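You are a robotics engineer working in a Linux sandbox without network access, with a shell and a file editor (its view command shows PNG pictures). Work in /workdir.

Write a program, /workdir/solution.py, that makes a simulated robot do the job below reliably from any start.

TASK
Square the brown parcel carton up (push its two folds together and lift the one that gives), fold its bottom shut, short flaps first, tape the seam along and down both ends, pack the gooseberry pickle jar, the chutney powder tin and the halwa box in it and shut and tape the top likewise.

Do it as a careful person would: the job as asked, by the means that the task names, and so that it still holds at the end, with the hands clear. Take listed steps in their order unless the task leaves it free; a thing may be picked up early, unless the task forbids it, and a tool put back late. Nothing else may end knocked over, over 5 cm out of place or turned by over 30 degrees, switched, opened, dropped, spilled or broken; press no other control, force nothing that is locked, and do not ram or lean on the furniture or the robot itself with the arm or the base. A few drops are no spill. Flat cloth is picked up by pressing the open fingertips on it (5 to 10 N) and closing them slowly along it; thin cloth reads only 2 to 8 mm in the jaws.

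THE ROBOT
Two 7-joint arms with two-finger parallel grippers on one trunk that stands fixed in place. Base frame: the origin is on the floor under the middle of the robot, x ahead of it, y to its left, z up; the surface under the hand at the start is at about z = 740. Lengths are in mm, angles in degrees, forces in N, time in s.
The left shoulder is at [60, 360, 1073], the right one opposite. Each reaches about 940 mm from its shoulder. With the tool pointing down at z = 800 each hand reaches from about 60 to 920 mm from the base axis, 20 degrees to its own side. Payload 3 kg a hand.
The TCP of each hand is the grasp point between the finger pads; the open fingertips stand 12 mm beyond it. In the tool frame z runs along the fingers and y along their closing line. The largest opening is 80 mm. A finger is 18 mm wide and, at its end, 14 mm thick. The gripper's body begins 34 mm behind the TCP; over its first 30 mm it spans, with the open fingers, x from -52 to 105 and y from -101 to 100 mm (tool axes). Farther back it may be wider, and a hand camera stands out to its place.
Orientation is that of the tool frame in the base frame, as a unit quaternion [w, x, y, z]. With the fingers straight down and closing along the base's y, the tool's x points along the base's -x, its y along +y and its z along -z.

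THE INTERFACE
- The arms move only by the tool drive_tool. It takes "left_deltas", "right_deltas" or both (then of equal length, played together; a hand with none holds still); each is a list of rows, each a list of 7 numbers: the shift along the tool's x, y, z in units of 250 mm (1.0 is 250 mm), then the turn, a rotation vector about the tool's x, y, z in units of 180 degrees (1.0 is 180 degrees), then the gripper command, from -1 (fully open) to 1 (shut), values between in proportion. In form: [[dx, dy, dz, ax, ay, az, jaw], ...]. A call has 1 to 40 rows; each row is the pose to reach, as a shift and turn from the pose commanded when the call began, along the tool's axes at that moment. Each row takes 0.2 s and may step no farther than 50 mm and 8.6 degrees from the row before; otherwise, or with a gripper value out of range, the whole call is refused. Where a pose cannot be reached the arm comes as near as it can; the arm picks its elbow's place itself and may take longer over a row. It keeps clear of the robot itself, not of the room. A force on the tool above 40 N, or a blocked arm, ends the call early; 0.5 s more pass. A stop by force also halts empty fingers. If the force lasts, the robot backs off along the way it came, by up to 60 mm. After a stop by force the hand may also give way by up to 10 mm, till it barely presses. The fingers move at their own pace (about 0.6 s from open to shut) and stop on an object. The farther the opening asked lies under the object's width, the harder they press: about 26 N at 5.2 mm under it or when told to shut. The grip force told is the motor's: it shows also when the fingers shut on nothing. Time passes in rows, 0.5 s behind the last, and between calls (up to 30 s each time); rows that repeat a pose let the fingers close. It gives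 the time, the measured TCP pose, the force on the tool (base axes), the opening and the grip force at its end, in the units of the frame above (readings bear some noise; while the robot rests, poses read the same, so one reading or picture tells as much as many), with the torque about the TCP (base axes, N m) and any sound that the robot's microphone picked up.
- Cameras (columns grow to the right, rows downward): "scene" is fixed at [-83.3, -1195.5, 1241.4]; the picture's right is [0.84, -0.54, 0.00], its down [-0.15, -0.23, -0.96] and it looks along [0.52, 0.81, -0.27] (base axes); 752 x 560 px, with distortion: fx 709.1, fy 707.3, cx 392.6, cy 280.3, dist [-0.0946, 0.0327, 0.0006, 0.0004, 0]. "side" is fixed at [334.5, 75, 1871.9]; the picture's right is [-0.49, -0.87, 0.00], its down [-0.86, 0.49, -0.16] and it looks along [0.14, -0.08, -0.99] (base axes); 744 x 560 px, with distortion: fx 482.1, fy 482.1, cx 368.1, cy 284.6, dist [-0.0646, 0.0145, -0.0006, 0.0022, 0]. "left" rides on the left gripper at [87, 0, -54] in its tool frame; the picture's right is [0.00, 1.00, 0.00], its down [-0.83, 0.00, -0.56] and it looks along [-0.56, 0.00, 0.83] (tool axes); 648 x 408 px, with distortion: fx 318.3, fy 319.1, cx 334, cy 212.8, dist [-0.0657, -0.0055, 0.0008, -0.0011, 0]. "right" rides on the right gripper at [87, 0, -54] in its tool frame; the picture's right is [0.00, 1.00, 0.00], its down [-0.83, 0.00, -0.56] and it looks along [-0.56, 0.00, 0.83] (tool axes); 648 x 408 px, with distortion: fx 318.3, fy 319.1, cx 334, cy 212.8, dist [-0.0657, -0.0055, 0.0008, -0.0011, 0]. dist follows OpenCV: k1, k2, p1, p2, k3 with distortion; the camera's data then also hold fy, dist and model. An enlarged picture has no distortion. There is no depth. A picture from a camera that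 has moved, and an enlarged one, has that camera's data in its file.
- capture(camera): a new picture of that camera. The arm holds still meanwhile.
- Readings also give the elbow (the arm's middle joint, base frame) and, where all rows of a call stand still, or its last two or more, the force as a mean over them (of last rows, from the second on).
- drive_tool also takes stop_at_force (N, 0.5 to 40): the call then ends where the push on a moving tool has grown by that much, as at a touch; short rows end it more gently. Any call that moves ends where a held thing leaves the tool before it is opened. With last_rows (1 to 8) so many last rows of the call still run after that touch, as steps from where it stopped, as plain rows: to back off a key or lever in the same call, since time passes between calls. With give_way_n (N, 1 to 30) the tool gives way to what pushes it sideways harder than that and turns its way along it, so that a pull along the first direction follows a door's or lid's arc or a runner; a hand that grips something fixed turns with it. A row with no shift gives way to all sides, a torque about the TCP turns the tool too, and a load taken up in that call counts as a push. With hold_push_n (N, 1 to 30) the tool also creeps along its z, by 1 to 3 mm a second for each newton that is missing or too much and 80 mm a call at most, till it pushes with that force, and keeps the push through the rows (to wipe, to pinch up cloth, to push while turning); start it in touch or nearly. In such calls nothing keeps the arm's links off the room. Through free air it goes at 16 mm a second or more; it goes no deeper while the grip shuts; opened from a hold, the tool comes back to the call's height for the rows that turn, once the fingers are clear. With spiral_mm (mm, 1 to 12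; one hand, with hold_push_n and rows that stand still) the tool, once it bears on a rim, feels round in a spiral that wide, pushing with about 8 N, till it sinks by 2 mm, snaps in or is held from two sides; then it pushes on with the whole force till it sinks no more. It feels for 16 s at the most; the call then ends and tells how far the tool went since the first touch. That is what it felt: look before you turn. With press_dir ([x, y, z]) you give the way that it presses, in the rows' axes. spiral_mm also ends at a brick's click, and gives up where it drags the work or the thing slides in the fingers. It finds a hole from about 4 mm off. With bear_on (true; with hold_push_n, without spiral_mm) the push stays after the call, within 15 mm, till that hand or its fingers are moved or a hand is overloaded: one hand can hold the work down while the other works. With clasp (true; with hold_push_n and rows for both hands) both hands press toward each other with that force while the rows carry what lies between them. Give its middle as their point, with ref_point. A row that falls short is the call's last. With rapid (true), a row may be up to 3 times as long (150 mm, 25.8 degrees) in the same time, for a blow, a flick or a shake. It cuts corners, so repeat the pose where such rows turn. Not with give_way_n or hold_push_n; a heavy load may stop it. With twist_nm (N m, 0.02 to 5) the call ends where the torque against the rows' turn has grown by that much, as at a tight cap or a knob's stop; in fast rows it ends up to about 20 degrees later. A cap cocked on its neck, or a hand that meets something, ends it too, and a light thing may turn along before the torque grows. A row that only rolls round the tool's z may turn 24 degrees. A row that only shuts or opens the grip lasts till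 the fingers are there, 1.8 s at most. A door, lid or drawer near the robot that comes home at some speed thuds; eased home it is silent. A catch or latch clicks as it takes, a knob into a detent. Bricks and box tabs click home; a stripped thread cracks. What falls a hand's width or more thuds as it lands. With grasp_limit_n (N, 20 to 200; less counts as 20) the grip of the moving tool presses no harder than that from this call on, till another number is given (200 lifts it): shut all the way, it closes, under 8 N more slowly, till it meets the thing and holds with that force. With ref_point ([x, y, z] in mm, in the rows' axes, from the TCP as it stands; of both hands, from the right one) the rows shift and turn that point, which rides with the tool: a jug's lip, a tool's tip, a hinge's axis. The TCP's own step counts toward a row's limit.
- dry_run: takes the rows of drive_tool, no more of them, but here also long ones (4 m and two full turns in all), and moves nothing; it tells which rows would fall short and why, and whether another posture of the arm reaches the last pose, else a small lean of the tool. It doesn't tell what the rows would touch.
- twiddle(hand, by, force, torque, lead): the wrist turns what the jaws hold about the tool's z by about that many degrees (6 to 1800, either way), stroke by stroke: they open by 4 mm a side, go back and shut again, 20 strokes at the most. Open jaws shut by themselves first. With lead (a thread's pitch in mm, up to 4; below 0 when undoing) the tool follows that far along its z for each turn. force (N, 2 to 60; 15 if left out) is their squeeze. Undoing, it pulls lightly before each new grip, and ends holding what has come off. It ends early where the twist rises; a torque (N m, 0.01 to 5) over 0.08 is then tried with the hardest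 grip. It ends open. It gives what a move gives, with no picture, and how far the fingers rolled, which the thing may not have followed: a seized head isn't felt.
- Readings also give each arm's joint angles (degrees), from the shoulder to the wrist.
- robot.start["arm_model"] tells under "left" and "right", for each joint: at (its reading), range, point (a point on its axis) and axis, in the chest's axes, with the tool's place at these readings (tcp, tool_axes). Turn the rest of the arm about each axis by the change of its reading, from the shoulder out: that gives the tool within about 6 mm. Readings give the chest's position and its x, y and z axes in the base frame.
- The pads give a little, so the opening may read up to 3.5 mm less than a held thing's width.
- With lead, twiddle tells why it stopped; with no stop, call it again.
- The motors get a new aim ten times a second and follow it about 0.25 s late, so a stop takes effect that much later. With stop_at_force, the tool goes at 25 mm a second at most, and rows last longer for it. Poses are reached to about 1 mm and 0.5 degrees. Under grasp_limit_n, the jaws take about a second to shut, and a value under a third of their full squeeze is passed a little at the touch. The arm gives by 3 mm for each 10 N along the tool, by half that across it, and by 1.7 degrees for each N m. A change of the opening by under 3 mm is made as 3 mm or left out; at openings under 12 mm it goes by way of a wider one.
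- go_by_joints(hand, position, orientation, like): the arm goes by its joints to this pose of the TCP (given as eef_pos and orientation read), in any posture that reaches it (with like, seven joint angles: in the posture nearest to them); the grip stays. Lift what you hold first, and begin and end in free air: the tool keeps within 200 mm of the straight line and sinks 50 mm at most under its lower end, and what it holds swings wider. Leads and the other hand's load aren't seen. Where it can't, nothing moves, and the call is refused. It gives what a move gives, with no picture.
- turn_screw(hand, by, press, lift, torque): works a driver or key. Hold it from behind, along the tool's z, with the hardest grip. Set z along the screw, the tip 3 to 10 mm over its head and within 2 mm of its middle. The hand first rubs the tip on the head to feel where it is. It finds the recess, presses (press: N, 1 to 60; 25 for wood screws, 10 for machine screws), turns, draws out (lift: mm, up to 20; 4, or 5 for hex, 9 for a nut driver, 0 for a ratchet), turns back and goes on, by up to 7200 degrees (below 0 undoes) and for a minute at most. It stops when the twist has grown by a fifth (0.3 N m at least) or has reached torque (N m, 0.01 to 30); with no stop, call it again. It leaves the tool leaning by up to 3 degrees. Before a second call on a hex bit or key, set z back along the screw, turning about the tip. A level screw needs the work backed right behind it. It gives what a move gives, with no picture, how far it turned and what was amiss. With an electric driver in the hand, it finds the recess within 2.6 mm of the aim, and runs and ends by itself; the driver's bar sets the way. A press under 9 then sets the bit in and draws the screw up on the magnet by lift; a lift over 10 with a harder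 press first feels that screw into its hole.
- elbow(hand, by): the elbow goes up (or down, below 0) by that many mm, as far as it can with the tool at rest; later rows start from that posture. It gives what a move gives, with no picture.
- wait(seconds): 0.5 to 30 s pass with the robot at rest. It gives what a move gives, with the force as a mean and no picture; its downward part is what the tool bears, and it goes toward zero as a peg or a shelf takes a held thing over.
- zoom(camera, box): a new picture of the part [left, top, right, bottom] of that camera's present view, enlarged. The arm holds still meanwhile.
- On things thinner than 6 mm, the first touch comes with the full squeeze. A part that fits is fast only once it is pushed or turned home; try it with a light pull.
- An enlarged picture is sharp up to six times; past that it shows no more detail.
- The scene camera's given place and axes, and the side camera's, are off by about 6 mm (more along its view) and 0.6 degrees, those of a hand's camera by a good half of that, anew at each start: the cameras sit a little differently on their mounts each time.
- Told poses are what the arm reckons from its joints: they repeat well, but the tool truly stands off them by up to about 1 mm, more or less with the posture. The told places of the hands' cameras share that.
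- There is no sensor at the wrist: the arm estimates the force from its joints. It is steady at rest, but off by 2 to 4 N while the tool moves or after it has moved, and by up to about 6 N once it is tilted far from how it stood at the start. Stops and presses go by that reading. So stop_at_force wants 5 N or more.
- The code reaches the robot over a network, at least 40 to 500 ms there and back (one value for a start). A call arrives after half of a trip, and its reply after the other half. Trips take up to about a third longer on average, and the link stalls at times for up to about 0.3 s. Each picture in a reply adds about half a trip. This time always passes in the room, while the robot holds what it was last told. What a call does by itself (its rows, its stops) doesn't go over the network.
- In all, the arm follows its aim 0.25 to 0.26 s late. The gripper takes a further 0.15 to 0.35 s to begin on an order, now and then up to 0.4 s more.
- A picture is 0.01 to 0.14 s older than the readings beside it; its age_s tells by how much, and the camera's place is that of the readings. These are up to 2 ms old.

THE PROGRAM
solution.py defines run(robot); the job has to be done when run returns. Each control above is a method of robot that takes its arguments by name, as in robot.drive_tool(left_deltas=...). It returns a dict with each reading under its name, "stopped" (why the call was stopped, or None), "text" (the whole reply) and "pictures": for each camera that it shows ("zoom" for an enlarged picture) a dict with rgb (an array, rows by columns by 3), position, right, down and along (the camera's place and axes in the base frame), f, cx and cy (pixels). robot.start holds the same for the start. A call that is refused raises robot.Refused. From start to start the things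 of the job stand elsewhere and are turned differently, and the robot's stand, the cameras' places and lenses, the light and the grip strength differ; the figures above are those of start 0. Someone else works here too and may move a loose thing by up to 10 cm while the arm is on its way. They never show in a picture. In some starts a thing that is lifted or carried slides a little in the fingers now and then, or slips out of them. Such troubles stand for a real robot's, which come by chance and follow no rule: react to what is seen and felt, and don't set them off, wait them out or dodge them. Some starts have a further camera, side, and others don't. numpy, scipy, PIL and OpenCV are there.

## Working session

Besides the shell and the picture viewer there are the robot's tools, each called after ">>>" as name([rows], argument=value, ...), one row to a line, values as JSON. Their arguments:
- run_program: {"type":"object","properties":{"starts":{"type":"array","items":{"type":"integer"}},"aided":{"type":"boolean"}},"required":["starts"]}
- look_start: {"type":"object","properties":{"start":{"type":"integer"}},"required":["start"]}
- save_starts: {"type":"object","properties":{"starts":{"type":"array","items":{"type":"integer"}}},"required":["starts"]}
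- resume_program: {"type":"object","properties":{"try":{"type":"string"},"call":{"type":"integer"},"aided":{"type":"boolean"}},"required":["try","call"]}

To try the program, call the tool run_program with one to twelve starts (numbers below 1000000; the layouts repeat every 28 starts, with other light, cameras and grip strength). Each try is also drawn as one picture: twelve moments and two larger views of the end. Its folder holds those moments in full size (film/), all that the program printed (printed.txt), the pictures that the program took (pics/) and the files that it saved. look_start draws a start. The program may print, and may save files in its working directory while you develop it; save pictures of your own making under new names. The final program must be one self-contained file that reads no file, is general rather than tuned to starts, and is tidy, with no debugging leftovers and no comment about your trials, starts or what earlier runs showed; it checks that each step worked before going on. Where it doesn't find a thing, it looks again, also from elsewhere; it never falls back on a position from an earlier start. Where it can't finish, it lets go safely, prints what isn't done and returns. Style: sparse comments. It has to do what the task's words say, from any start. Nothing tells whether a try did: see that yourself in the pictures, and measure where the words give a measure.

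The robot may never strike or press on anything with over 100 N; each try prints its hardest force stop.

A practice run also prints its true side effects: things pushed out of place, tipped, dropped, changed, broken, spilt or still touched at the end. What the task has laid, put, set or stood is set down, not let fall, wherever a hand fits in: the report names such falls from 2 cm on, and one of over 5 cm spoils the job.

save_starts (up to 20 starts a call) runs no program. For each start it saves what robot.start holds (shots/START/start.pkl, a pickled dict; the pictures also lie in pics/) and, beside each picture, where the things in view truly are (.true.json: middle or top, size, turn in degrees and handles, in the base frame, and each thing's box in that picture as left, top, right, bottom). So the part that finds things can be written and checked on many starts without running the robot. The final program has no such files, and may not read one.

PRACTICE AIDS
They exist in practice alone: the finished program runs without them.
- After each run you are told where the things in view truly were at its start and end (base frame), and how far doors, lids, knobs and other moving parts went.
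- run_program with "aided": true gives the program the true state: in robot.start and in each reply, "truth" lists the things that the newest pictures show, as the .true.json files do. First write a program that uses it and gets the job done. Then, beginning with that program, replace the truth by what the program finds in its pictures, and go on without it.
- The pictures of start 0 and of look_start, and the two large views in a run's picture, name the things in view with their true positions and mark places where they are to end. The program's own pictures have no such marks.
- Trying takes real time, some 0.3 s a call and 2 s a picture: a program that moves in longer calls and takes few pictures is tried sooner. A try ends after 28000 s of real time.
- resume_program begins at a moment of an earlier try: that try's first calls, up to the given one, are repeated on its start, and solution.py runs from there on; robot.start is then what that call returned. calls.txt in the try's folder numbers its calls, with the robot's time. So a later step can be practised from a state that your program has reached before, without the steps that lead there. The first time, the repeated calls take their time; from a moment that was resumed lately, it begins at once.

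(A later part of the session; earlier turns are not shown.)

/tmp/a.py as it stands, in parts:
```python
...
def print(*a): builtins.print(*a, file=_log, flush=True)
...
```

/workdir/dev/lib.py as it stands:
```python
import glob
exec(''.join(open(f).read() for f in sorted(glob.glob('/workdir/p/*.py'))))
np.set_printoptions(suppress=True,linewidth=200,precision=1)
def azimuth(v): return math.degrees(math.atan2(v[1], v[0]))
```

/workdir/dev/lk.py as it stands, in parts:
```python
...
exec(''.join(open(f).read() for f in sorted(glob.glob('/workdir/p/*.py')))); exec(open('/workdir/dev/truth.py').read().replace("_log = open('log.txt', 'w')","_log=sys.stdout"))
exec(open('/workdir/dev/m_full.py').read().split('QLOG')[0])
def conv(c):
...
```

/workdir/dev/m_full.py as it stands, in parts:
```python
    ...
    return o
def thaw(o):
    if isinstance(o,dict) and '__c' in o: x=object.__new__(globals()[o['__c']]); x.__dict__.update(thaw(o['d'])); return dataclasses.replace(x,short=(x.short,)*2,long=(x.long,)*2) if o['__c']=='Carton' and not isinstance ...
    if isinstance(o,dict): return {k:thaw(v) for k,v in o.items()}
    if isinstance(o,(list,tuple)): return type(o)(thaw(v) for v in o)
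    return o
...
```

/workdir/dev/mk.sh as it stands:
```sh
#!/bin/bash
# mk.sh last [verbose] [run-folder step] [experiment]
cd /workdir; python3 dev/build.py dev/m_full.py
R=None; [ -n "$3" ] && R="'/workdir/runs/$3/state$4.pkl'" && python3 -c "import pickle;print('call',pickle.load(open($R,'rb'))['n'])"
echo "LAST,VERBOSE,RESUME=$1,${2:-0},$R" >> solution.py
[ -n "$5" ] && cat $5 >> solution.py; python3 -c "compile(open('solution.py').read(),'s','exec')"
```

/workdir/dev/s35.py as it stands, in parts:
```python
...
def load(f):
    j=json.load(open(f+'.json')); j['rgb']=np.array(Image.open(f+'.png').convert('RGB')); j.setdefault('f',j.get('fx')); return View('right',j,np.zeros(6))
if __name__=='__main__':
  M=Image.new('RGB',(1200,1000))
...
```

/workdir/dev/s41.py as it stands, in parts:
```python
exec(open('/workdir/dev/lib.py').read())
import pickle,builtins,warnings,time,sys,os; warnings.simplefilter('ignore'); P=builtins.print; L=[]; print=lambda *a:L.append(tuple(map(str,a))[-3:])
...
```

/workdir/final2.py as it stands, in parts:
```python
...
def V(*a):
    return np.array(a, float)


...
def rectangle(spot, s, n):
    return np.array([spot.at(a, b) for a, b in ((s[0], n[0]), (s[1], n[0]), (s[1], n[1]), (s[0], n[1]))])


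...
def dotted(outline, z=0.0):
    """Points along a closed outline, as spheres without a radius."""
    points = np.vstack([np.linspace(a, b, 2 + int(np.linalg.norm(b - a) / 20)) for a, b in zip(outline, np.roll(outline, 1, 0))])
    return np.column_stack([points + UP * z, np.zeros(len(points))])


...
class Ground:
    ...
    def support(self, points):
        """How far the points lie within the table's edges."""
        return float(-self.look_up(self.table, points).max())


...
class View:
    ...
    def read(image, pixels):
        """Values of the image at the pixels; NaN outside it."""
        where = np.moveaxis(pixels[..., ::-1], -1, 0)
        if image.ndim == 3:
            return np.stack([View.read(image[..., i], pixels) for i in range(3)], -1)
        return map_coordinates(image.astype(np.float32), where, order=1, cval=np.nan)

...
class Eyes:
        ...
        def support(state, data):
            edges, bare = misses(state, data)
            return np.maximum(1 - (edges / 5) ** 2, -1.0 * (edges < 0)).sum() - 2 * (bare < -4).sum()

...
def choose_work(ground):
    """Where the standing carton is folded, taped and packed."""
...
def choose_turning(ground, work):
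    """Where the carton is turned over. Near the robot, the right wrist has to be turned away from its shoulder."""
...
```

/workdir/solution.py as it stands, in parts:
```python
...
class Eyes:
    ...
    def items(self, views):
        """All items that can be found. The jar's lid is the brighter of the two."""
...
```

```bash
cd /workdir; sed -n 1,262p p/40_eyes.py
```

```text
# ---------------------------------------------------------------- vision

def chroma(rgb):
    red, green, blue = np.moveaxis(np.log(rgb + 4.0), -1, 0)
    return blue - red, green - (red + blue) / 2


def opened(mask, size):
    return cv2.morphologyEx(mask.astype(np.uint8), cv2.MORPH_OPEN, np.ones((size, size), np.uint8)) > 0


class View:
    """One picture of a hand's camera. Colours are told by how they differ from the table's."""

    def __init__(self, hand, picture, mount):
        self.hand, self.rgb = hand, picture['rgb'].astype(np.float32)
        self.told = np.array(picture['position'], float), np.column_stack([picture[k] for k in ('right', 'down', 'along')])
        self.lens = np.array([[picture['f'], 0, picture['cx']], [0, picture.get('fy', picture['f']), picture['cy']], [0, 0, 1]])
        self.distortion = np.array(picture.get('dist', np.zeros(5)), float)
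        self.remount(mount)
        smooth = cv2.GaussianBlur(self.rgb, (0, 0), 0.8)
        cool, green = chroma(smooth)
        light = smooth.mean(-1)
        table = (cool > 0.1) & (cool < 0.6) & (green > 0.02) & (light > 50)
        if table.mean() > 0.02:
            cool, green = cool - np.median(cool[table]), green - np.median(green[table])
        else:
            cool, green = cool - 0.27, green - 0.06
        warm = (cool < -0.6) & (light > 22)
        self.masks = {'table': (cool > -0.16) & (cool < 0.3) & (green > -0.05) & (green < 0.1) & (light > 25),
                      'blue': (cool > 0.4) & (light > 25), 'card': warm & (green > -0.1) & (green < 0.26),
                      'orange': warm & (cool < -1.1) & (abs(green) < 0.2), 'yellow': warm & (green > 0.22),
                      'red': (cool / 2 + green < -1.05) & (light > 15), 'warm': warm}

    def remount(self, mount):
        """Correct the told place of the camera by a shift and a turn in its own axes."""
        self.origin = self.told[0] + self.told[1] @ mount[:3]
        self.axes = self.told[1] @ cv2.Rodrigues(np.radians(mount[3:]))[0]

    def pixels(self, points):
        local = (points - self.origin) @ self.axes
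        depth = np.maximum(local[..., 2], 1e-3)
        x, y = np.clip(local[..., 0] / depth, -1.4, 1.4), np.clip(local[..., 1] / depth, -1.4, 1.4)
        (k1, k2, p1, p2), r = self.distortion[:4], x * x + y * y
        gain = 1 + k1 * r + k2 * r * r
        x, y = x * gain + 2 * p1 * x * y + p2 * (r + 2 * x * x), y * gain + p1 * (r + 2 * y * y) + 2 * p2 * x * y
        return np.stack([x * self.lens[0, 0] + self.lens[0, 2], y * self.lens[1, 1] + self.lens[1, 2]], -1)

    def sights(self, pixels):
        """Directions of the pixels in the camera's axes."""
        if not len(pixels):
            return np.empty((0, 3))
        flat = cv2.undistortPoints(np.array(pixels, float)[:, None], self.lens, self.distortion)[:, 0]
        sights = np.column_stack([flat, np.ones(len(flat))])
        return sights / np.linalg.norm(sights, axis=1, keepdims=True)

    @staticmethod
    def read(image, pixels):
        """Values of the image at the pixels; NaN outside it."""
        where = np.moveaxis(pixels[..., ::-1], -1, 0)
        if image.ndim == 3:
            return np.stack([View.read(image[..., i], pixels) for i in range(3)], -1)
        return map_coordinates(image.astype(np.float32), where, order=1, cval=np.nan)

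    def share(self, colour, points):
        return self.read(self.masks[colour], self.pixels(points))

    def card_edge(self):
        """Pixels, to a fraction, where card borders on the table."""
        card, table = (self.masks[colour].astype(np.float32) for colour in ('card', 'table'))
        field = cv2.GaussianBlur(card - table, (0, 0), 1.5)
        inner = field > 0
        rows, columns = np.nonzero(inner & (cv2.erode(inner.astype(np.uint8), np.eye(3, dtype=np.uint8) | 1) == 0))
        pixels = np.column_stack([columns, rows]).astype(float)
        inward = np.column_stack([g[rows, columns] for g in np.gradient(field)[::-1]])
        inward /= np.linalg.norm(inward, axis=1, keepdims=True) + 1e-9
        keep = (self.read(card, pixels + 2 * inward) > 0.9) & (self.read(table, pixels - 4 * inward) > 0.9)
        pixels, inward, offsets = pixels[keep], inward[keep], np.arange(-4, 2.1, 0.5)
        profile = self.read(self.rgb[..., 0] - self.rgb[..., 2], pixels[:, None] + offsets[:, None] * inward[:, None])
        level = np.clip((profile - profile[:, :1]) / (profile[:, -1:] - profile[:, :1] + 1e-6), 0, 1)
        return pixels + (offsets[-1] + 0.25 - 0.5 * level.sum(1))[:, None] * inward

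    def evidence(self):
        """Sights of the card's edges and of the bare table."""
        rows, columns = np.nonzero(cv2.erode(self.masks['table'].astype(np.uint8), np.ones((5, 5), np.uint8))[::7, ::7])
        return self.sights(self.card_edge()[::2]), self.sights(7 * np.column_stack([columns, rows]))


def miss_distance(origin, rays, panels):
    """By how much each ray passes the nearest panel; negative where it meets one."""
    middles, axes, halves = panels
    along = np.einsum('rk,pak->rpa', rays, axes)
    start = np.einsum('pk,pak->pa', origin - middles, axes)
    a, b = np.roll(along, 1, 2), np.roll(along, 2, 2)
    apart = abs(np.roll(start, 1, 1) * b - np.roll(start, 2, 1) * a) - np.roll(halves, 1, 1) * abs(b) - np.roll(halves, 2, 1) * abs(a)
    return (apart / (np.hypot(a, b) + 1e-9)).max(2).min(1)


def set_out(points, places):
    """The points of a thing at each of the places (x, y, yaw)."""
    c, s = np.cos(np.radians(places[:, 2:])), np.sin(np.radians(places[:, 2:]))
    x, y, z = points[:, 0], points[:, 1], points[:, 2]
    return np.stack([places[:, :1] + c * x - s * y, places[:, 1:2] + s * x + c * y, np.broadcast_to(TABLE + z, (len(places), len(z)))], -1)


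def places_about(spot, reach, step, yaws):
    offsets = np.arange(-(reach // step), reach // step + 1) * step
    return np.array([(spot.c[0] + x, spot.c[1] + y, yaw) for x in offsets for y in offsets for yaw in yaws], float)


def apart_from(spots, places):
    for spot in spots:
        places = places[np.linalg.norm(places[:, :2] - spot.c[:2], axis=1) > 40]
    return places


def likeness(views, colour, inside, outside, places):
    """How well the colour covers the points inside, and spares those outside, with the thing at each place."""
    scores = np.full((len(views), len(places)), np.nan)
    for score, view in zip(scores, views):
        middle = view.share(colour, set_out(inside[::len(inside) // 4], places))
        score[np.isfinite(middle).all(1)] = 0
        likely = np.nansum(middle, 1) > 1
        covered, spilt = (view.share(colour, set_out(points, places[likely])) for points in (inside, outside))
        score[likely] = np.where(np.isfinite(covered).mean(1) > 0.7, np.nan_to_num(covered, nan=0.5).mean(1)
                                 - np.nan_to_num(spilt).sum(1) / max(1, len(outside)), np.nan)
    return np.nansum(scores, 0) / np.maximum(np.isfinite(scores).sum(0), min(2, len(views)) * 0.65)


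def match(views, colour, rim, z, places):
    """Scores of the places for a coloured top face with this rim."""
    inside, outside = (np.vstack([rim[:, :3] + rim[:, 3:] * d for d in ds]) + UP * z for ds in ((-4, -11), (9,)))
    return likeness(views, colour, inside, outside, places)


def trace(views, rim, spot, z):
    """Fit the rim at height z to the colour edges beside it. Returns the place and the share of edges that agree."""
    state = V(*spot.c[:2], spot.yaw)

    def posed(state):
        turn = rot(UP, state[2])
        return rim[:, :3] @ turn.T + V(state[0], state[1], TABLE + z), rim[:, 3:] @ turn.T

    def misses(state):
        points, normals = posed(state)
        out = []
        for view, chosen, rays in edges:
            hits = view.origin + rays * ((points[chosen, 2] - view.origin[2]) / rays[:, 2])[:, None]
            out.append(((hits - points[chosen]) * normals[chosen]).sum(1))
        return np.concatenate(out + [(state - first) * V(0.01, 0.01, 0.02)])

    first = state
    for reach in (8, 5, 3):
        points, normals = posed(state)
        offsets, edges = np.arange(-reach, reach + 0.1, 0.25), []
        for view in views:
            pixels = view.pixels(points[:, None] + offsets[:, None] * normals[:, None])
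            change = gaussian_filter1d(view.read(view.rgb, pixels), 3, axis=1, order=1, mode='nearest')
            strength = np.linalg.norm(change, axis=2) * (1 - 0.4 * (offsets / reach) ** 2)
            facing = ((view.origin - points) * normals).sum(1) / (view.origin[2] - points[:, 2])
            chosen = np.flatnonzero(np.isfinite(strength).all(1) & (facing < 0.1))
            edges.append((view, chosen, view.sights(pixels[chosen, strength[chosen].argmax(1)]) @ view.axes.T))
        state = least_squares(misses, state, loss='cauchy', f_scale=0.8).x
    left = abs(misses(state)[:-3])
    return Spot(*state), float((left < 1.5).sum() / max(len(left), 0.4 * len(rim)))


class Eyes:
    def __init__(self, rig, ground):
        self.rig, self.ground = rig, ground
        self.mounts = {h: np.zeros(6) for h in HANDS}

    def take(self, hands=HANDS):
        self.rig.send('wait', seconds=0.5)
        return [View(h, self.rig.robot.capture(camera=h)['pictures'][h], self.mounts[h]) for h in hands]

    @staticmethod
    def seek_carton(views, guess, reach, turn):
        """The guess, moved to where card best covers it."""
        middles, axes, halves = dataclasses.replace(guess, spot=Spot(0, 0, 0)).panels()
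        inside = np.vstack([middles + (axes[:, 0] * (halves[:, :1] - 4) * a + axes[:, 1] * (halves[:, 1:2] - 4) * b)
                            for a, b in ((0, 0), (-1, -1), (-1, 1), (1, -1), (1, 1), (0, -1), (0, 1))]) - TABLE * UP
        spot = guess.spot
        for step, turn_step in ((20, 8), (6, 2)):
            places = places_about(spot, reach, step, spot.yaw + np.arange(-(turn // turn_step), turn // turn_step + 1) * turn_step)
            away = np.linalg.norm(places - V(*guess.spot.c[:2], guess.spot.yaw), axis=1)
            spot, reach, turn = Spot(*places[np.argmax(likeness(views, 'card', inside, inside[:0], places) - 5e-5 * away)]), 18, 6
        return dataclasses.replace(guess, spot=spot)

    def fit_carton(self, views, guess, calibrate=False):
        """Fit the carton's silhouette; also returns the share of it that agrees. The flat carton serves to calibrate the cameras."""
        def carton(state):
            return dataclasses.replace(guess, spot=Spot(*state[:3]), angle=state[3], short=tuple(state[4:6]), long=tuple(state[6:8]))

        def near(state, edge, bare):
            """The sights of card edges and of bare table that pass within these distances."""
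            return [[sights[miss_distance(view.origin, sights @ view.axes.T, carton(state).panels()) < reach]
                     for sights, reach in zip(view.evidence, (edge, bare))] for view in views]

        def misses(state, data):
            panels, edges, bare = carton(state).panels(), [], []
            for view, sights in zip(views, data):
                if calibrate:
                    view.remount(state[8:].reshape(2, 6)[HANDS.index(view.hand)])
                edges.append(miss_distance(view.origin, sights[0] @ view.axes.T, panels))
                bare.append(np.minimum(miss_distance(view.origin, sights[1] @ view.axes.T, panels), 0))
            return np.concatenate(edges), np.concatenate(bare)

        def refined(state, scale, data):
            def costs(state):
                miss = np.concatenate(misses(state, data))
                return np.r_[scale * np.sign(miss) * np.sqrt(np.log1p((miss / scale) ** 2)), 4 * (state - likely) / spread]

            return least_squares(costs, state, x_scale=np.minimum(spread, 2), max_nfev=15).x

        def support(state, data):
            edges, bare = misses(state, data)
            return np.maximum(1 - (edges / 5) ** 2, -1.0 * (edges < 0)).sum() - 2 * (bare < -4).sum()

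        corner, flaps = (0.3, 0.1) if calibrate else (3 if guess.shut else 15, 20 if guess.standing else 5)
        angle = 90 if guess.shut else guess.angle
        likely = np.r_[guess.spot.c[:2], guess.spot.yaw, angle, guess.short, guess.long, np.zeros(12 * calibrate)]
        spread = np.r_[100, 100, 30, corner, [flaps] * 4, np.tile([2.5, 2.5, 2.5, 0.25, 0.25, 0.25], 2 * calibrate)]
        state = refined(likely, 6, near(likely, 45, 25))
        # A flap may stand at any angle.
        for flap in range(4, 8) if guess.standing else ():
            data, trials = near(state, 75, 75), np.tile(state, (32, 1))
            trials[:, flap] = np.r_[state[flap], likely[flap], -82:93:6]
            state = max(trials, key=lambda trial: support(trial, data) - min(12, 0.4 * abs(trial[flap] - likely[flap])))
            likely[flap] = state[flap]
        state = refined(state, 1.5, near(state, 15, 15))
        edges, bare = misses(state, near(state, 12, 0))
        if calibrate:
            self.mounts = dict(zip(HANDS, state[8:].reshape(2, 6)))
        good = (abs(edges) < 3).sum()
        return carton(state), float(good / max(len(edges) + 3 * (bare < -4).sum(), 60))

    def carton(self, views, guesses):
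        """The carton as seen, starting from the guess that suits best; or None."""
        fits = []
        for seeking, guess in itertools.product((False, True), guesses):
            fits.append(self.fit_carton(views, self.seek_carton(views, guess, 140, 48) if seeking else guess))
            if fits[-1][1] > 0.87:
                break
        found, agreeing = max(fits, key=lambda fit: fit[1])
        return found if agreeing > 0.7 else None

    @staticmethod
    def taped(views, carton):
        """Whether the seam and its ends down the walls are more orange all along than the card beside them."""
        box, top = carton.spot, carton.hinge + 6
        faces = [(UP, [(s, top) for s in range(-92, 93, 8)])]
        faces += [(side * box.e, [(side * 104, top - depth) for depth in range(10, 31, 4)]) for side in (-1, 1)]
        least = []
        for normal, line in faces:
            points = np.array([[box.at(s, n, z) for n in (-14, -8, 8, 14, -50, -40, 40, 50)] for s, z in line])
            contrast = np.zeros(len(line))
            for view in views:
                if unit(view.origin - points[0, 0]) @ normal > 0.35:
```

```bash
cd /workdir; dev/mk.sh 9 0; echo "NOTES=1; import warnings; warnings.simplefilter('ignore')" >> solution.py; head -c 900 dev/build.py; python3 -c "
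import json
e=json.load(open('dev/edges.json'))
print({k:v['edge'] for k,v in e.items()})"
```

```text
2133 lines
import sys,glob,re
# build.py final | build.py main.py [skip-prefixes...]
files=sorted(glob.glob('/workdir/p/*.py'))
if sys.argv[1]=='final':
    src='\n\n\n'.join(open(f).read().strip('\n') for f in files)+'\n'; src=''.join(l for l in src.splitlines(True) if '#dev' not in l)
else:
    src=''.join(open(f).read() for f in files if not any('/'+k in f for k in sys.argv[2:]))+open('/workdir/dev/truth.py').read()+open(sys.argv[1]).read()
compile(src,'solution.py','exec'); open('/workdir/solution.py','w').write(src); print(len(src.splitlines()),'lines')
{'0': 288.0, '1': 250, '2': 392.0, '3': 356.0, '4': 388.0, '5': 388.0, '6': 292.0, '7': 400.0, '8': 408.0, '9': 392.0, '10': 396.0, '11': 396, '12': 305, '13': 444.0, '14': 360, '15': 396.0, '16': 340.0, '17': 404.0, '18': 356.0, '19': 508.0, '20': 448.0, '21': 312.0, '22': 344.0, '23': 356.0, '24': 448.0, '25': 440.0, '26': 484.0, '27': 356.0}
```

>>> run_program(starts=[138,133], aided=true)

```text
start 138: the program ran to its end; ended at 391 s after 176 calls; force stops 0; side effects: none; picture: runs/126_start138/film.png
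truly, at the start (base frame, mm): brown parcel carton middle [690.0, -160.0, 742.0], turned -90.0 degrees; gooseberry pickle jar middle [632.0, 26.0, 782.0], turned -80.0 degrees; brown parcel carton inside top [645.0, -160.0, 813.0], turned -90.0 degrees; chutney powder tin middle [721.0, 41.0, 783.0], turned -81.0 degrees; halwa box middle [810.0, 56.0, 778.0], turned -80.0 degrees; brown parcel carton back bottom flap middle [604.0, -300.0, 751.0], turned to 0.0 degrees (shut 90.0, open 0.0); brown parcel carton right bottom flap middle [608.0, -330.0, 744.0], turned to -0.0 degrees (shut 90.0, open 0.0); brown parcel carton back wall middle [690.0, -300.0, 751.0], turned to 178.0 degrees (shut 90.0, open 0.0); brown parcel carton right wall middle [690.0, -330.0, 744.0], turned to 2.0 degrees (shut 90.0, open 0.0); brown parcel carton front bottom flap middle [604.0, -160.0, 742.0], turned to 0.0 degrees (shut 90.0, open 0.0); brown parcel carton left bottom flap middle [608.0, -130.0, 748.0], turned to 0.0 degrees (shut 90.0, open 0.0); brown parcel carton back top flap middle [776.0, -300.0, 751.0], turned to 0.0 degrees (shut 90.0, open 0.0); brown parcel carton left wall middle [690.0, -130.0, 748.0], turned to 2.0 degrees (shut 90.0, open 0.0); brown parcel carton right top flap middle [772.0, -330.0, 744.0], turned to -0.0 degrees (shut 90.0, open 0.0); brown parcel carton front top flap middle [776.0, -160.0, 742.0], turned to 0.0 degrees (shut 90.0, open 0.0); brown parcel carton left top flap middle [772.0, -130.0, 748.0], turned to 0.0 degrees (shut 90.0, open 0.0)
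truly, at the end (base frame, mm): gooseberry pickle jar middle [632.0, 29.0, 782.0], turned -81.0 degrees; chutney powder tin middle [721.0, 42.0, 783.0], turned -81.0 degrees; halwa box middle [809.0, 56.0, 778.0], turned -81.0 degrees
truly, parts that move: brown parcel carton back bottom flap turns from 90 (shut) to 0 (open) degrees: 0 at the start, -5.7 to 90.3 on the way, 90.3 at the end; brown parcel carton right bottom flap turns from 90 (shut) to 0 (open) degrees: -0 at the start, -0 to 105.1 on the way, 90 at the end; brown parcel carton back wall turns from 90 (shut) to 0 (open) degrees: 178 at the start, 85.8 to 178 on the way, 92.8 at the end; brown parcel carton right wall turns from 90 (shut) to 0 (open) degrees: 2 at the start, 2 to 94.2 on the way, 87.2 at the end; brown parcel carton front bottom flap turns from 90 (shut) to 0 (open) degrees: 0 at the start, -2.6 to 90.3 on the way, 90.3 at the end; brown parcel carton left bottom flap turns from 90 (shut) to 0 (open) degrees: 0 at the start, 0 to 103.6 on the way, 90 at the end; brown parcel carton back top flap turns from 90 (shut) to 0 (open) degrees: 0 at the start, -0.2 to 3.4 on the way, 1.6 at the end; brown parcel carton left wall turns from 90 (shut) to 0 (open) degrees: 2 at the start, 2 to 94.2 on the way, 87.2 at the end

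start 133: the program ran to its end; ended at 372 s after 169 calls; force stops 0; side effects: none; picture: runs/126_start133/film.png
truly, at the start (base frame, mm): brown parcel carton middle [490.0, -10.0, 742.0], turned -90.0 degrees; gooseberry pickle jar middle [606.0, 249.0, 782.0], turned 59.0 degrees; brown parcel carton inside top [445.0, -10.0, 813.0], turned -90.0 degrees; chutney powder tin middle [529.0, 295.0, 783.0], turned 59.0 degrees; halwa box middle [452.0, 341.0, 778.0], turned 59.0 degrees; food board middle [529.0, 295.0, 744.0], turned 59.0 degrees; brown parcel carton left bottom flap middle [408.0, 20.0, 748.0], turned to 0.0 degrees (shut 90.0, open 0.0); brown parcel carton front bottom flap middle [404.0, -10.0, 742.0], turned to 0.0 degrees (shut 90.0, open 0.0); brown parcel carton back bottom flap middle [404.0, -150.0, 751.0], turned to 0.0 degrees (shut 90.0, open 0.0); brown parcel carton left wall middle [490.0, 20.0, 748.0], turned to 2.0 degrees (shut 90.0, open 0.0); brown parcel carton back wall middle [490.0, -150.0, 751.0], turned to 178.0 degrees (shut 90.0, open 0.0); brown parcel carton right bottom flap middle [408.0, -180.0, 744.0], turned to -0.0 degrees (shut 90.0, open 0.0); brown parcel carton left top flap middle [572.0, 20.0, 748.0], turned to 0.0 degrees (shut 90.0, open 0.0); brown parcel carton front top flap middle [576.0, -10.0, 742.0], turned to 0.0 degrees (shut 90.0, open 0.0); brown parcel carton back top flap middle [576.0, -150.0, 751.0], turned to 0.0 degrees (shut 90.0, open 0.0)
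truly, at the end (base frame, mm): brown parcel carton middle [569.0, -151.0, 792.0], turned -129.0 degrees; gooseberry pickle jar middle [606.0, 249.0, 782.0], turned 59.0 degrees; brown parcel carton inside top [512.0, -106.0, 748.0], turned -129.0 degrees; chutney powder tin middle [529.0, 295.0, 783.0], turned 59.0 degrees; halwa box middle [452.0, 341.0, 778.0], turned 59.0 degrees; brown parcel carton right top flap middle [447.0, -188.0, 875.0], turned to 0.5 degrees (shut 90.0, open 0.0); brown parcel carton back top flap middle [453.0, -67.0, 879.0], turned to 1.2 degrees (shut 90.0, open 0.0); brown parcel carton left top flap middle [574.0, -29.0, 875.0], turned to 0.0 degrees (shut 90.0, open 0.0); brown parcel carton front top flap middle [569.0, -151.0, 879.0], turned to -1.7 degrees (shut 90.0, open 0.0); brown parcel carton right wall middle [447.0, -188.0, 792.0], turned to 87.3 degrees (shut 90.0, open 0.0); brown parcel carton back wall middle [452.0, -66.0, 792.0], turned to 92.7 degrees (shut 90.0, open 0.0)
truly, parts that move: brown parcel carton left bottom flap turns from 90 (shut) to 0 (open) degrees: 0 at the start, 0 to 105.3 on the way, 89.9 at the end; brown parcel carton front bottom flap turns from 90 (shut) to 0 (open) degrees: 0 at the start, -1.5 to 90.3 on the way, 90.3 at the end; brown parcel carton back bottom flap turns from 90 (shut) to 0 (open) degrees: 0 at the start, -5.3 to 90.3 on the way, 90.3 at the end; brown parcel carton left wall turns from 90 (shut) to 0 (open) degrees: 2 at the start, 2 to 95.1 on the way, 87.3 at the end; brown parcel carton back wall turns from 90 (shut) to 0 (open) degrees: 178 at the start, 84.9 to 178 on the way, 92.7 at the end; brown parcel carton right bottom flap turns from 90 (shut) to 0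 (open) degrees: -0 at the start, -0 to 105.3 on the way, 89.9 at the end; brown parcel carton left top flap turns from 90 (shut) to 0 (open) degrees: 0 at the start, 0 to 0 on the way, 0 at the end; brown parcel carton front top flap turns from 90 (shut) to 0 (open) degrees: 0 at the start, -1.7 to 1.5 on the way, -1.7 at the end
```

```bash
cd /workdir; cat runs/126_start138/log.txt | cut -c1-260 | grep -v "^  #[0-9]* [0-9(]" | tail -60
```

```text
   #99 t243 go_by right 0 L[2.  1.8 0.5] 30 R[-2.  -0.9 -5. ] 22   q[-30. -13.   4. 127.  38. 132.   3.]
   #103 MOVED blue tape  by[-376.  356.  385.] to[ 344. -174. 1154.] [990.0, 1318.0]
hold [ 17.8 170.3   2.7] 174 288
  #104 show (17.8,173.0,2.7) R(130,-149,90) FR[ 2.4 -0.5 -4.7] FL[-4.  -0.4  2.1] T-0.17 w22.0 hold(18.0,173.3,-0.0) y[17.6  0.4] (-0.4,-0.7,0.3) bb=52 fb=46 
   #109 t266 drive  3 L[ 1.   2.4 10.2] 54 R[-0.2  1.  -5.6] 22 heard: rip 
   #110 MOVED blue tape  by[ 318.  109. -134.] to[ 662.  -65. 1020.] [857.0, 1184.0]
   #112 t268 drive  3 L[0.9 1.  8.8] 53 R[-0.8  0.5 -3.2] 22 heard: rip 
   #113 MOVED blue tape  by[-1.  0. 17.] to[ 661.  -65. 1037.] [873.0, 1200.0]
   #115 t271 drive  4 L[0.4 0.9 8.4] 53 R[-1.8 -0.3 -3.2] 22 heard: rip 
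   #116 MOVED blue tape  by[ 0.  0. 16.] to[ 661.  -65. 1053.] [890.0, 1217.0]
   #118 t275 drive  8 L[0.3 1.4 7.9] 53 R[-2.1  2.6  4.9] 22 heard: rip, rip 
   #119 MOVED blue tape  by[-31. -31.  20.] to[ 630.  -96. 1073.] [912.0, 1235.0]
  #119 begin (16.9,175.4,2.7) R(-71,-8,10) FR[-0.3 -3.3  4.9] FL[-1.2 -0.8  7.9] T0.11 w22.0 hold(18.2,175.2,-0.1) y[17.4  0.2] (2.7,-3.6,2.8) bb=90 fb=90 rip, rip
   #121 t286 drive  40 L[0.9 1.2 0.4] 54 R[-1.  -0.5  4.8] 22 heard: rip, rip, rip, rip, rip 
   #122 MOVED blue tape  by[-137. -136.    1.] to[ 493. -232. 1074.] [908.0, 1240.0]
  #122 along (16.9,175.0,2.7) R(97,-6,8) FR[ 1.1 -0.3  4.8] FL[-1.5 -0.2  0.4] T0.22 w22.0 hold(18.0,174.7,-0.1) y[17.3  0.4] (16.0,-10.5,2.8) bb=90 fb=90 rip, rip, rip, rip, rip
   #123 t292 drive  24 L[0.7 1.6 0. ] 54 R[-1.4 -1.2 -4.2] 22 heard: rip 
   #126 t297 drive  3 L[ 2.1  4.8 11.7] 54 R[-3.6 -4.7 -6.1] 22 heard: rip 
   #127 MOVED blue tape  by[-110. -107. -102.] to[ 383. -339.  972.] [887.0, 1057.0]
   #128 t299 drive  6 L[ 2.6  5.2 11.6] 54 R[-4.9 -3.8 -2.3] 22 heard: rip 
   #129 MOVED blue tape  by[  1.  -1. -14.] to[ 384. -340.  958.] [875.0, 1041.0]
   #130 t301 drive  7 L[ 1.6  4.2 11.7] 54 R[-5.5 -3.3 -4.4] 22 heard: rip 
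   #131 MOVED blue tape  by[ -2.   0. -17.] to[ 382. -340.  941.] [857.0, 1025.0]
   #132 t305 drive  15 L[ 0.6  2.5 11.6] 54 R[-0.5  0.  -3.3] 22 heard: snap 
  #143 fit (560.0,-168.0,227.3) th86 up s90/90 l85/85 q0.99 from(0.1,1.5,-2.8) err(0.2,0.5,-0.0) true th87 up bb=90 fb=90 lb=90 rb=90
seam [0.8 0.7 1. ]
== 7 lay the tape gun aside #148 t332 real431
   #152 MOVED blue tape  by[ 339. -192. -172.] to[ 721. -532.  769.] [740.0, 798.0]
gun False 0.86 0.94 [1.]
  #152 gun ('(720.3,-533.8,8.8)', False) (-0.9,-1.6,-0.2) [721.0, -532.0, 769.0]
  #157 fit (560.3,-168.0,227.3) th86 up s90/90 l85/84 q0.99 from(0.2,-0.2,-0.0) err(0.0,0.7,-0.0) true th87 up bb=90 fb=90 lb=90 rb=90
== 8 turn the carton over #157 t342 real442
   #160 t359 drive  40 L[0.7 1.9 3.5] 26 R[ 1.3 -0.7 -1. ] 26 heard: thud, thud 
  #166 fit (512.2,-229.2,258.4) th89 ly s0/0 l0/0 q0.00 from(-6.4,51.1,4.6)
  #166 fit (540.8,-170.1,227.7) th98 up s174/-86 l175/35 q0.00 from(-14.7,13.0,-0.3)
  #166 fit (715.2,-60.2,201.6) th80 ly s-4/0 l0/3 q0.01 from(27.0,52.8,7.4)
  #166 fit (661.1,6.8,258.4) th63 up s90/-2 l161/29 q0.03 from(34.3,6.2,-1.0)
  #171 fit (540.4,-224.4,261.3) th99 ly s1/-0 l-0/-2 q0.00 from(5.2,24.2,1.7)
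  #171 fit (529.9,-174.4,223.1) th112 up s8/74 l171/47 q0.01 from(-26.6,16.1,4.2)
  #171 fit (729.2,-434.6,306.0) th107 ly s4/13 l4/-25 q0.02 from(-50.2,4.7,3.0)
  #171 fit (669.7,8.0,250.0) th98 up s-82/186 l162/52 q0.03 from(37.0,3.5,7.4)
  #176 fit (533.9,-230.0,275.7) th85 ly s-0/0 l-0/-7 q0.00 from(6.1,29.1,-12.7)
  #176 fit (532.7,-174.3,224.5) th106 up s96/180 l182/48 q0.01 from(-24.1,14.9,2.8)
  #176 fit (713.1,-381.6,297.5) th96 ly s6/-18 l46/-18 q0.02 from(-14.4,3.4,3.5)
  #176 fit (698.4,-29.4,235.7) th91 up s59/3 l156/56 q0.02 from(30.5,-1.1,11.7)
Traceback (most recent call last):
  File "solution.py", line 2096, in run
    print(f'== {i} {name} #{px.n} t{px.t:.0f} real{time.time()-t0:.0f}'); job.perform(step,test)
                                                                          ~~~~~~~~~~~^^^^^^^^^^^
  File "solution.py", line 1601, in perform
    self.attempt(action)
    ~~~~~~~~~~~~^^^^^^^^
  File "solution.py", line 1613, in attempt
    self.look()
    ~~~~~~~~~^^
  File "solution.py", line 1663, in look
    raise Failed('the carton is not to be seen')
<run_path>.Failed: the carton is not to be seen

== end #176 t391 real498
```

```bash
cd /workdir; cat runs/126_start133/log.txt | cut -c1-260 | sed -n '/== 6/,$p' | head -70; grep work runs/126_start133/log.txt
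```

```text
== 6 tape the bottom #75 t187 real237
gun False 0.88 0.89 [1.]
  #79 gun ('(519.4,-381.2,9.3)', False) (-0.8,-1.1,-0.7) [520.0, -380.0, 769.0]
   #84 t210 go_by left 0 L[ 1.8  1.2 -1.1] 30 R[ 0.4  0.2 -4.1] 22   q[ -14.  -30.   27.  118.   47.   97. -102.]
   #85 t212 go_by right 0 L[ 2.2  1.6 -0.9] 30 R[-2.3 -0.4 -6.4] 22   q[ 62.  48. -90. 106.  64. 127. -44.]
   #86 t214 go_by right 0 L[ 1.8  2.  -0.4] 30 R[-1.7 -1.2 -6.1] 22   q[ 27.  41. -61.  92.  66. 157. -34.]
   #87 t218 go_by right 0 L[ 2.3  1.9 -0.2] 30 R[-3.1 -1.2 -5.5] 22   q[-49. -17.  30. 128.  43. 134.   1.]
   #91 MOVED blue tape  by[-195.  226.  383.] to[ 325. -154. 1152.] [987.0, 1316.0]
hold [ 18.8 178.6   0. ] 223 340
  #92 show (18.8,175.6,0.0) R(131,-117,88) FR[ 1.1 -1.6 -5.7] FL[-3.4 -0.2 -0.5] T-0.28 w22.1 hold(18.2,173.4,-0.5) y[17.2 -0.3] (-0.2,-0.2,-0.5) bb=52 fb=47 
   #97 t241 drive  3 L[-0.4  0.5 13.4] 54 R[-3.1 -1.6 -7. ] 22 heard: rip 
   #98 MOVED blue tape  by[ 283.  157. -131.] to[ 608.    3. 1021.] [858.0, 1185.0]
  #98 42 (18.5,176.4,0.0) R(-122,4,-44) FR[ 3.2 -1.4 -7. ] FL[-0.1 -0.6 13.4] T-0.33 w22.1 hold(17.5,174.5,0.0) y[17.3  0.5] (-0.2,0.5,-0.3) bb=90 fb=90 rip
   #100 t243 drive  3 L[-0.1 -0.6 12.4] 54 R[-2.9 -0.5 -8.7] 22 heard: rip 
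   #101 MOVED blue tape  by[ 0.  1. 17.] to[ 608.    4. 1038.] [875.0, 1201.0]
  #101 26 (18.2,177.2,0.0) R(-124,2,-27) FR[ 2.2 -1.9 -8.7] FL[ 0.5  0.3 12.4] T-0.28 w22.1 hold(18.2,175.1,-0.4) y[17.3  0.3] (-0.2,0.5,-0.3) bb=90 fb=90 rip
   #103 t245 drive  3 L[-0.1 -1.1 12.3] 54 R[-1.9 -0.7 -6.8] 22 heard: rip 
   #104 MOVED blue tape  by[-1.  0. 16.] to[ 607.    4. 1054.] [891.0, 1217.0]
  #104 10 (17.9,178.0,0.0) R(-123,-0,-11) FR[ 1.7 -1.  -6.8] FL[ 0.9  0.6 12.3] T-0.30 w22.1 hold(18.1,175.8,-1.0) y[17.2 -0.3] (-0.2,0.4,-0.3) bb=90 fb=90 rip
   #106 t249 drive  9 L[-0.7 -1.2 12. ] 54 R[-2.4  0.3  5.7] 22 heard: rip, rip 
   #107 MOVED blue tape  by[-27. -33.  19.] to[ 580.  -29. 1073.] [912.0, 1234.0]
  #107 begin (17.9,178.0,0.0) R(-72,0,10) FR[ 1.3 -2.   5.7] FL[ 1.4  0.2 12. ] T0.03 w22.1 hold(17.7,175.9,-0.6) y[17.4  0. ] (-0.3,1.2,-0.2) bb=90 fb=90 rip, rip
   #109 t261 drive  40 L[ 1.6  1.5 -0.5] 53 R[-4.2 -0.4  5.6] 22 heard: rip, rip, rip, rip, rip 
   #110 MOVED blue tape  by[-122. -149.    3.] to[ 458. -178. 1076.] [910.0, 1241.0]
  #110 along (17.9,175.5,0.0) R(96,1,10) FR[ 3.  -3.   5.6] FL[-2.2  0.3 -0.5] T0.15 w22.1 hold(17.7,175.7,0.1) y[17.3 -0.3] (5.0,0.2,-0.2) bb=90 fb=90 rip, rip, rip, rip, rip
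   #115 MOVED blue tape  by[-102. -122. -104.] to[ 356. -300.  972.] [886.0, 1058.0]
  #115 ('far', 10) (17.9,175.7,0.0) R(117,-0,-15) FR[ 3.9  0.3 -6. ] FL[ 1.4 -2.2 13.7] T-0.43 w22.1 hold(17.7,176.5,-0.1) y[17.3  0. ] (-0.4,1.9,-0.2) bb=90 fb=90 
  #117 ('far', 10) (17.9,179.9,0.0) R(115,-1,-8) FR[ 2.8  0.1 -5.9] FL[ 1.3 -2.3 13.8] T-0.41 w22.1 hold(18.0,176.0,-0.7) y[16.9 -0.5] (-0.5,1.8,-0.1) bb=90 fb=90 
  #119 ('far', 10) (17.9,177.4,0.0) R(113,1,-10) FR[ 4.5 -1.5 -7.3] FL[ 0.4 -2.2 13.8] T-0.35 w22.1 hold(17.9,176.1,-0.6) y[17.3  0.1] (-0.8,2.0,-0.2) bb=90 fb=90 
   #121 MOVED blue tape  by[  0.   1. -17.] to[ 358. -297.  957.] [874.0, 1041.0]
  #121 ('far', 26) (17.9,175.4,0.0) R(112,-1,-26) FR[ 6.   0.4 -6.6] FL[-1.2 -2.  13.4] T-0.57 w22.1 hold(17.9,176.0,-0.2) y[16.8 -0.4] (-1.5,1.9,-0.2) bb=90 fb=90 
   #122 t278 drive  3 L[ 0.   2.7 13.1] 53 R[-5.  -5.  -7.1] 22 heard: rip 
  #123 ('far', 26) (17.9,174.4,0.0) R(112,-0,-27) FR[ 7.  -0.7 -7.1] FL[-2.1 -1.7 13.1] T-0.46 w22.1 hold(17.8,176.0,-0.1) y[16.7  0.2] (-2.0,1.8,-0.1) bb=90 fb=90 rip
   #124 t280 drive  7 L[-1.1  1.8 13.4] 53 R[-5.4 -3.2 -4.6] 22 heard: rip 
   #125 MOVED blue tape  by[  0.  -1. -17.] to[ 359. -298.  940.] [857.0, 1024.0]
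  #125 ('far', 42) (17.9,174.0,0.0) R(113,2,-44) FR[ 5.9 -2.1 -4.6] FL[-0.7 -2.  13.4] T-0.66 w22.1 hold(17.4,176.4,0.3) y[16.7  0.1] (-1.1,1.9,-0.1) bb=90 fb=90 rip
   #126 t284 drive  15 L[-2.1  0.2 13. ] 53 R[-2.2 -1.7 -5.4] 22 heard: snap 
  #137 fit (517.0,-106.1,230.6) th86 up s90/90 l88/83 q0.97 from(0.9,-0.8,-0.1) err(-0.2,-0.4,0.3) true th87 up bb=90 fb=90 lb=90 rb=90
   #141 MOVED blue tape  by[ 101. -144. -171.] to[ 460. -442.  769.] [740.0, 798.0]
seam [0.8 0.8 0.7]
== 7 lay the tape gun aside #142 t310 real428
gun False 0.91 0.89 [1.]
  #146 gun ('(459.3,-442.7,8.6)', False) (-0.8,-0.6,-0.4) [460.0, -442.0, 769.0]
  #151 fit (517.0,-105.9,230.6) th86 up s90/90 l88/82 q0.98 from(0.1,0.2,0.0) err(-0.3,-0.5,0.3) true th87 up bb=90 fb=90 lb=90 rb=90
== 8 turn the carton over #151 t319 real438
  #160 fit (555.0,-147.3,265.4) th93 ly s0/1 l1/2 q0.98 from(-8.4,-2.4,-2.4) err(3.7,-1.2,-0.0) true th87 ly fb=90 ft=0 lb=90 lt=0 rb=90 rt=0
== 9 stand the carton on its bottom #160 t352 real472
  #169 fit (510.3,-108.6,231.5) th92 up s1/0 l1/-1 q0.98 from(1.2,0.6,-0.3) err(0.1,-0.3,0.1) true th87 up bt=1 ft=-2 lt=0 rt=0
== end #169 t372 real493
  work (510.0,-110.0,231.2)
```

```bash
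cd /workdir; head -30 runs/126_start138/log.txt | cut -c1-200; cat > dev/sup.py <<'EOF'
import pickle,os,sys
exec(open('/workdir/dev/lib.py').read())
src=open('/workdir/dev/m_full.py').read()
exec(src[src.index('def thaw'):src.index('QLOG=[]')])
def states(step=1):
    best={}
    for f in glob.glob(f'/workdir/runs/*/state{step}.pkl'):
        r,s=f.split('/')[-2].split('_start'); r,s=int(r),int(s)
        if s%28 not in best or r>best[s%28][0]: best[s%28]=(r,s,f)
    return dict(sorted(best.items()))
def load(f):
    st=pickle.load(open(f,'rb')); return thaw(st['job']),st
def sp(s): return f'({s.c[0]:.0f},{s.c[1]:.0f},{s.yaw:.0f})'
if __name__=='__main__':
  for L,(r,s,f) in states().items():
    j,st=load(f); g=j['ground']
    work=choose_work(g); t=choose_turning(g,work)
    foot=lambda spot: dotted(rectangle(spot,(-104,104),(-74,74)))
    edge=min(x for x in range(200,700,2) if g.support(V(x,-150,740)[None])>0)
    print(L,r,s,'edge',edge,'work',sp(work),round(g.support(foot(work))),round(g.support(work.c[None])),'turn',sp(t),round(g.support(foot(t))),round(g.support(t.c[None])),flush=True)
EOF
export OMP_NUM_THREADS=1; time python3 dev/sup.py
```

```text
== 0 find the things #0 t0 real0
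  #12 fit (690.6,-160.9,269.8) th2 ly s0/-0 l0/0 q1.00 from(5.1,-0.6,0.2)
gun False 0.66 0.91 [nan 0.8 0.9 1.  0.8 nan]
  #12 gun ('(719.1,-530.1,8.7)', False) None None
item halwa 0.86 1.0 0.0
  #12 halwa ('(809.6,53.7,99.2)', np.int64(68)) ('(2.2,-0.8,179.2)', 68.0)
item goose 0.7 0.97 0.0
  #12 goose ('(722.2,39.8,72.8)', np.int64(76)) ('(2.1,91.3,152.8)', 76.0)
item chutn 0.57 0.63 0.0
  #12 chutn ('(629.6,21.7,-0.1)', np.int64(78)) ('(4.8,-93.3,80.9)', 78.0)
  #17 fit (690.3,-160.8,269.8) th3 ly s1/2 l2/1 q1.00 from(0.1,0.3,0.0)
  work (550.0,-170.0,228.0)
== 1 push the carton open #17 t19 real28
   #21 t34 drive  10 L[-1.3  0.6  0.2] 80 R[0.1 1.  2. ] 80  stopped in row 10 (right hand): the force on the tool changed by as much as was asked; the
  #28 fit (564.8,-190.5,269.9) th2 ly s1/2 l2/0 q1.00 from(-0.4,-4.8,0.1)
  #37 fit (564.3,-253.6,269.7) th35 ly s0/2 l2/0 q0.99 from(-3.2,0.4,0.2) err(0.9,0.9,-0.2) true th35 ly bb=0 bt=0 lb=0 rb=-0
== 2 square the carton #37 t80 real108
  #47 fit (563.9,-330.7,269.7) th63 ly s-0/2 l2/0 q0.94 from(-2.1,0.0,0.0) err(1.4,0.9,-0.2) true th64 ly bb=0 bt=0 lb=0 lt=0 rb=-0
== 3 stand the carton on its top #47 t115 real148
  #56 fit (563.8,-187.0,269.9) th70 ly s-1/2 l2/0 q0.98 from(-1.3,0.9,-0.2) err(1.4,0.6,-0.0) true th69 ly bb=0 bt=0 lb=0 lt=0 rb=-0 rt=-0
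   #61 dry left hand would fall short: row 1, 2, 3, 4 (row 1: joint 4 at its end (1 is at the shoulder); short by 281.0 mm and 39.0 degrees; another posture of the arm reaches the last pose)
   #62 t160 go_by left 0 L[ 1.9  0.5 -1.3] 40 R[-0.9  0.6  1. ] 80   q[ 31.  -6.   8. 104.   1.  82. -51.]
  #67 fit (554.1,-172.5,227.6) th65 up s-2/2 l-1/-4 q0.95 from(1.0,-4.7,0.4) err(2.4,2.5,-0.1) true th66 up bb=-3 fb=0 lb=0 rb=-0
== 4 fold the short bottom flaps #67 t162 real198
   #71 t176 drive  8 L[0.9 3.7 4.8] 64 R[-0.8 -3.   1.4] 64  stopped in row 6 (left hand): the force on the tool changed by as much as was asked; the c
  #79 fit (551.2,-175.7,225.4) th85 up s55/55 l-1/-6 q0.96 from(-4.4,-0.2,2.2) err(0.6,1.2,0.4) true th86 up bb=-5 fb=-1 lb=54 rb=53
== 5 fold the long bottom flaps #79 t190 real231
  #88 fit (561.1,-169.1,224.5) th87 up s85/30 l48/52 q0.98 from(11.7,-2.3,0.9) err(0.4,0.6,-0.3) true th87 up bb=52 fb=46 lb=88 rb=89
== 6 tape the bottom #88 t215 real262
gun False 0.99 0.92 [1.]
0 111 112 edge 298 work (510,-120,231) 92 212 turn (522,-136,263) 140 228
1 111 113 edge 248 work (460,-130,238) 100 216 turn (409,-175,269) 88 164
2 111 114 edge 394 work (530,-170,226) 12 140 turn (520,-209,257) 32 128
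3 111 115 edge 346 work (490,-140,234) 24 148 turn (476,-192,263) 48 132
4 111 116 edge 394 work (530,-100,230) 16 140 turn (507,-127,263) 28 116
5 122 117 edge 394 work (580,-100,226) 64 188 turn (601,-107,263) 124 208
6 111 118 edge 298 work (510,-170,235) 92 212 turn (465,-200,263) 84 168
7 111 119 edge 394 work (520,-110,234) 8 128 turn (466,-151,263) -16 72
8 111 120 edge 394 work (530,-100,230) 16 140 turn (552,-105,263) 72 160
9 105 93 edge 394 work (530,-130,230) 16 140 turn (503,-192,263) 24 112
10 105 94 edge 394 work (530,-120,230) 16 140 turn (513,-171,263) 36 120
11 105 95 edge 394 work (530,-70,234) 16 140 turn (484,-98,263) 8 92
12 103 68 edge 298 work (470,-170,236) 56 172 turn (492,-137,263) 108 196
13 119 125 edge 442 work (570,-140,227) 4 132 turn (546,-166,263) 20 108
14 105 98 edge 346 work (540,-170,225) 72 196 turn (529,-209,257) 88 184
15 105 99 edge 394 work (530,-70,230) 16 140 turn (527,-74,263) 48 136
16 105 100 edge 346 work (490,-130,234) 24 148 turn (476,-182,263) 48 132
17 107 101 edge 394 work (520,-150,234) 8 128 turn (466,-191,263) -16 72
18 119 130 edge 346 work (490,-120,234) 24 148 turn (467,-184,263) 36 124
19 107 103 edge 490 work (590,-110,226) -28 100 turn (587,-114,263) 12 100
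20 107 104 edge 442 work (580,-110,226) 16 140 turn (581,-138,263) 56 140
21 126 133 edge 298 work (510,-110,231) 92 212 turn (522,-126,263) 140 228
22 111 106 edge 346 work (540,-150,225) 72 196 turn (540,-178,257) 100 196
23 107 107 edge 346 work (540,-150,229) 72 196 turn (532,-190,263) 100 188
24 103 80 edge 440 work (570,-130,227) 8 136 turn (561,-169,263) 40 124
25 97 81 edge 448 work (580,-120,226) 12 136 turn (539,-192,257) -4 96
26 126 138 edge 490 work (550,-170,228) -68 60 turn (531,-221,263) -48 44
27 107 111 edge 346 work (540,-70,229) 72 196 turn (532,-110,263) 100 188
real	0m38.953s
user	0m36.865s
sys	0m0.204s
```

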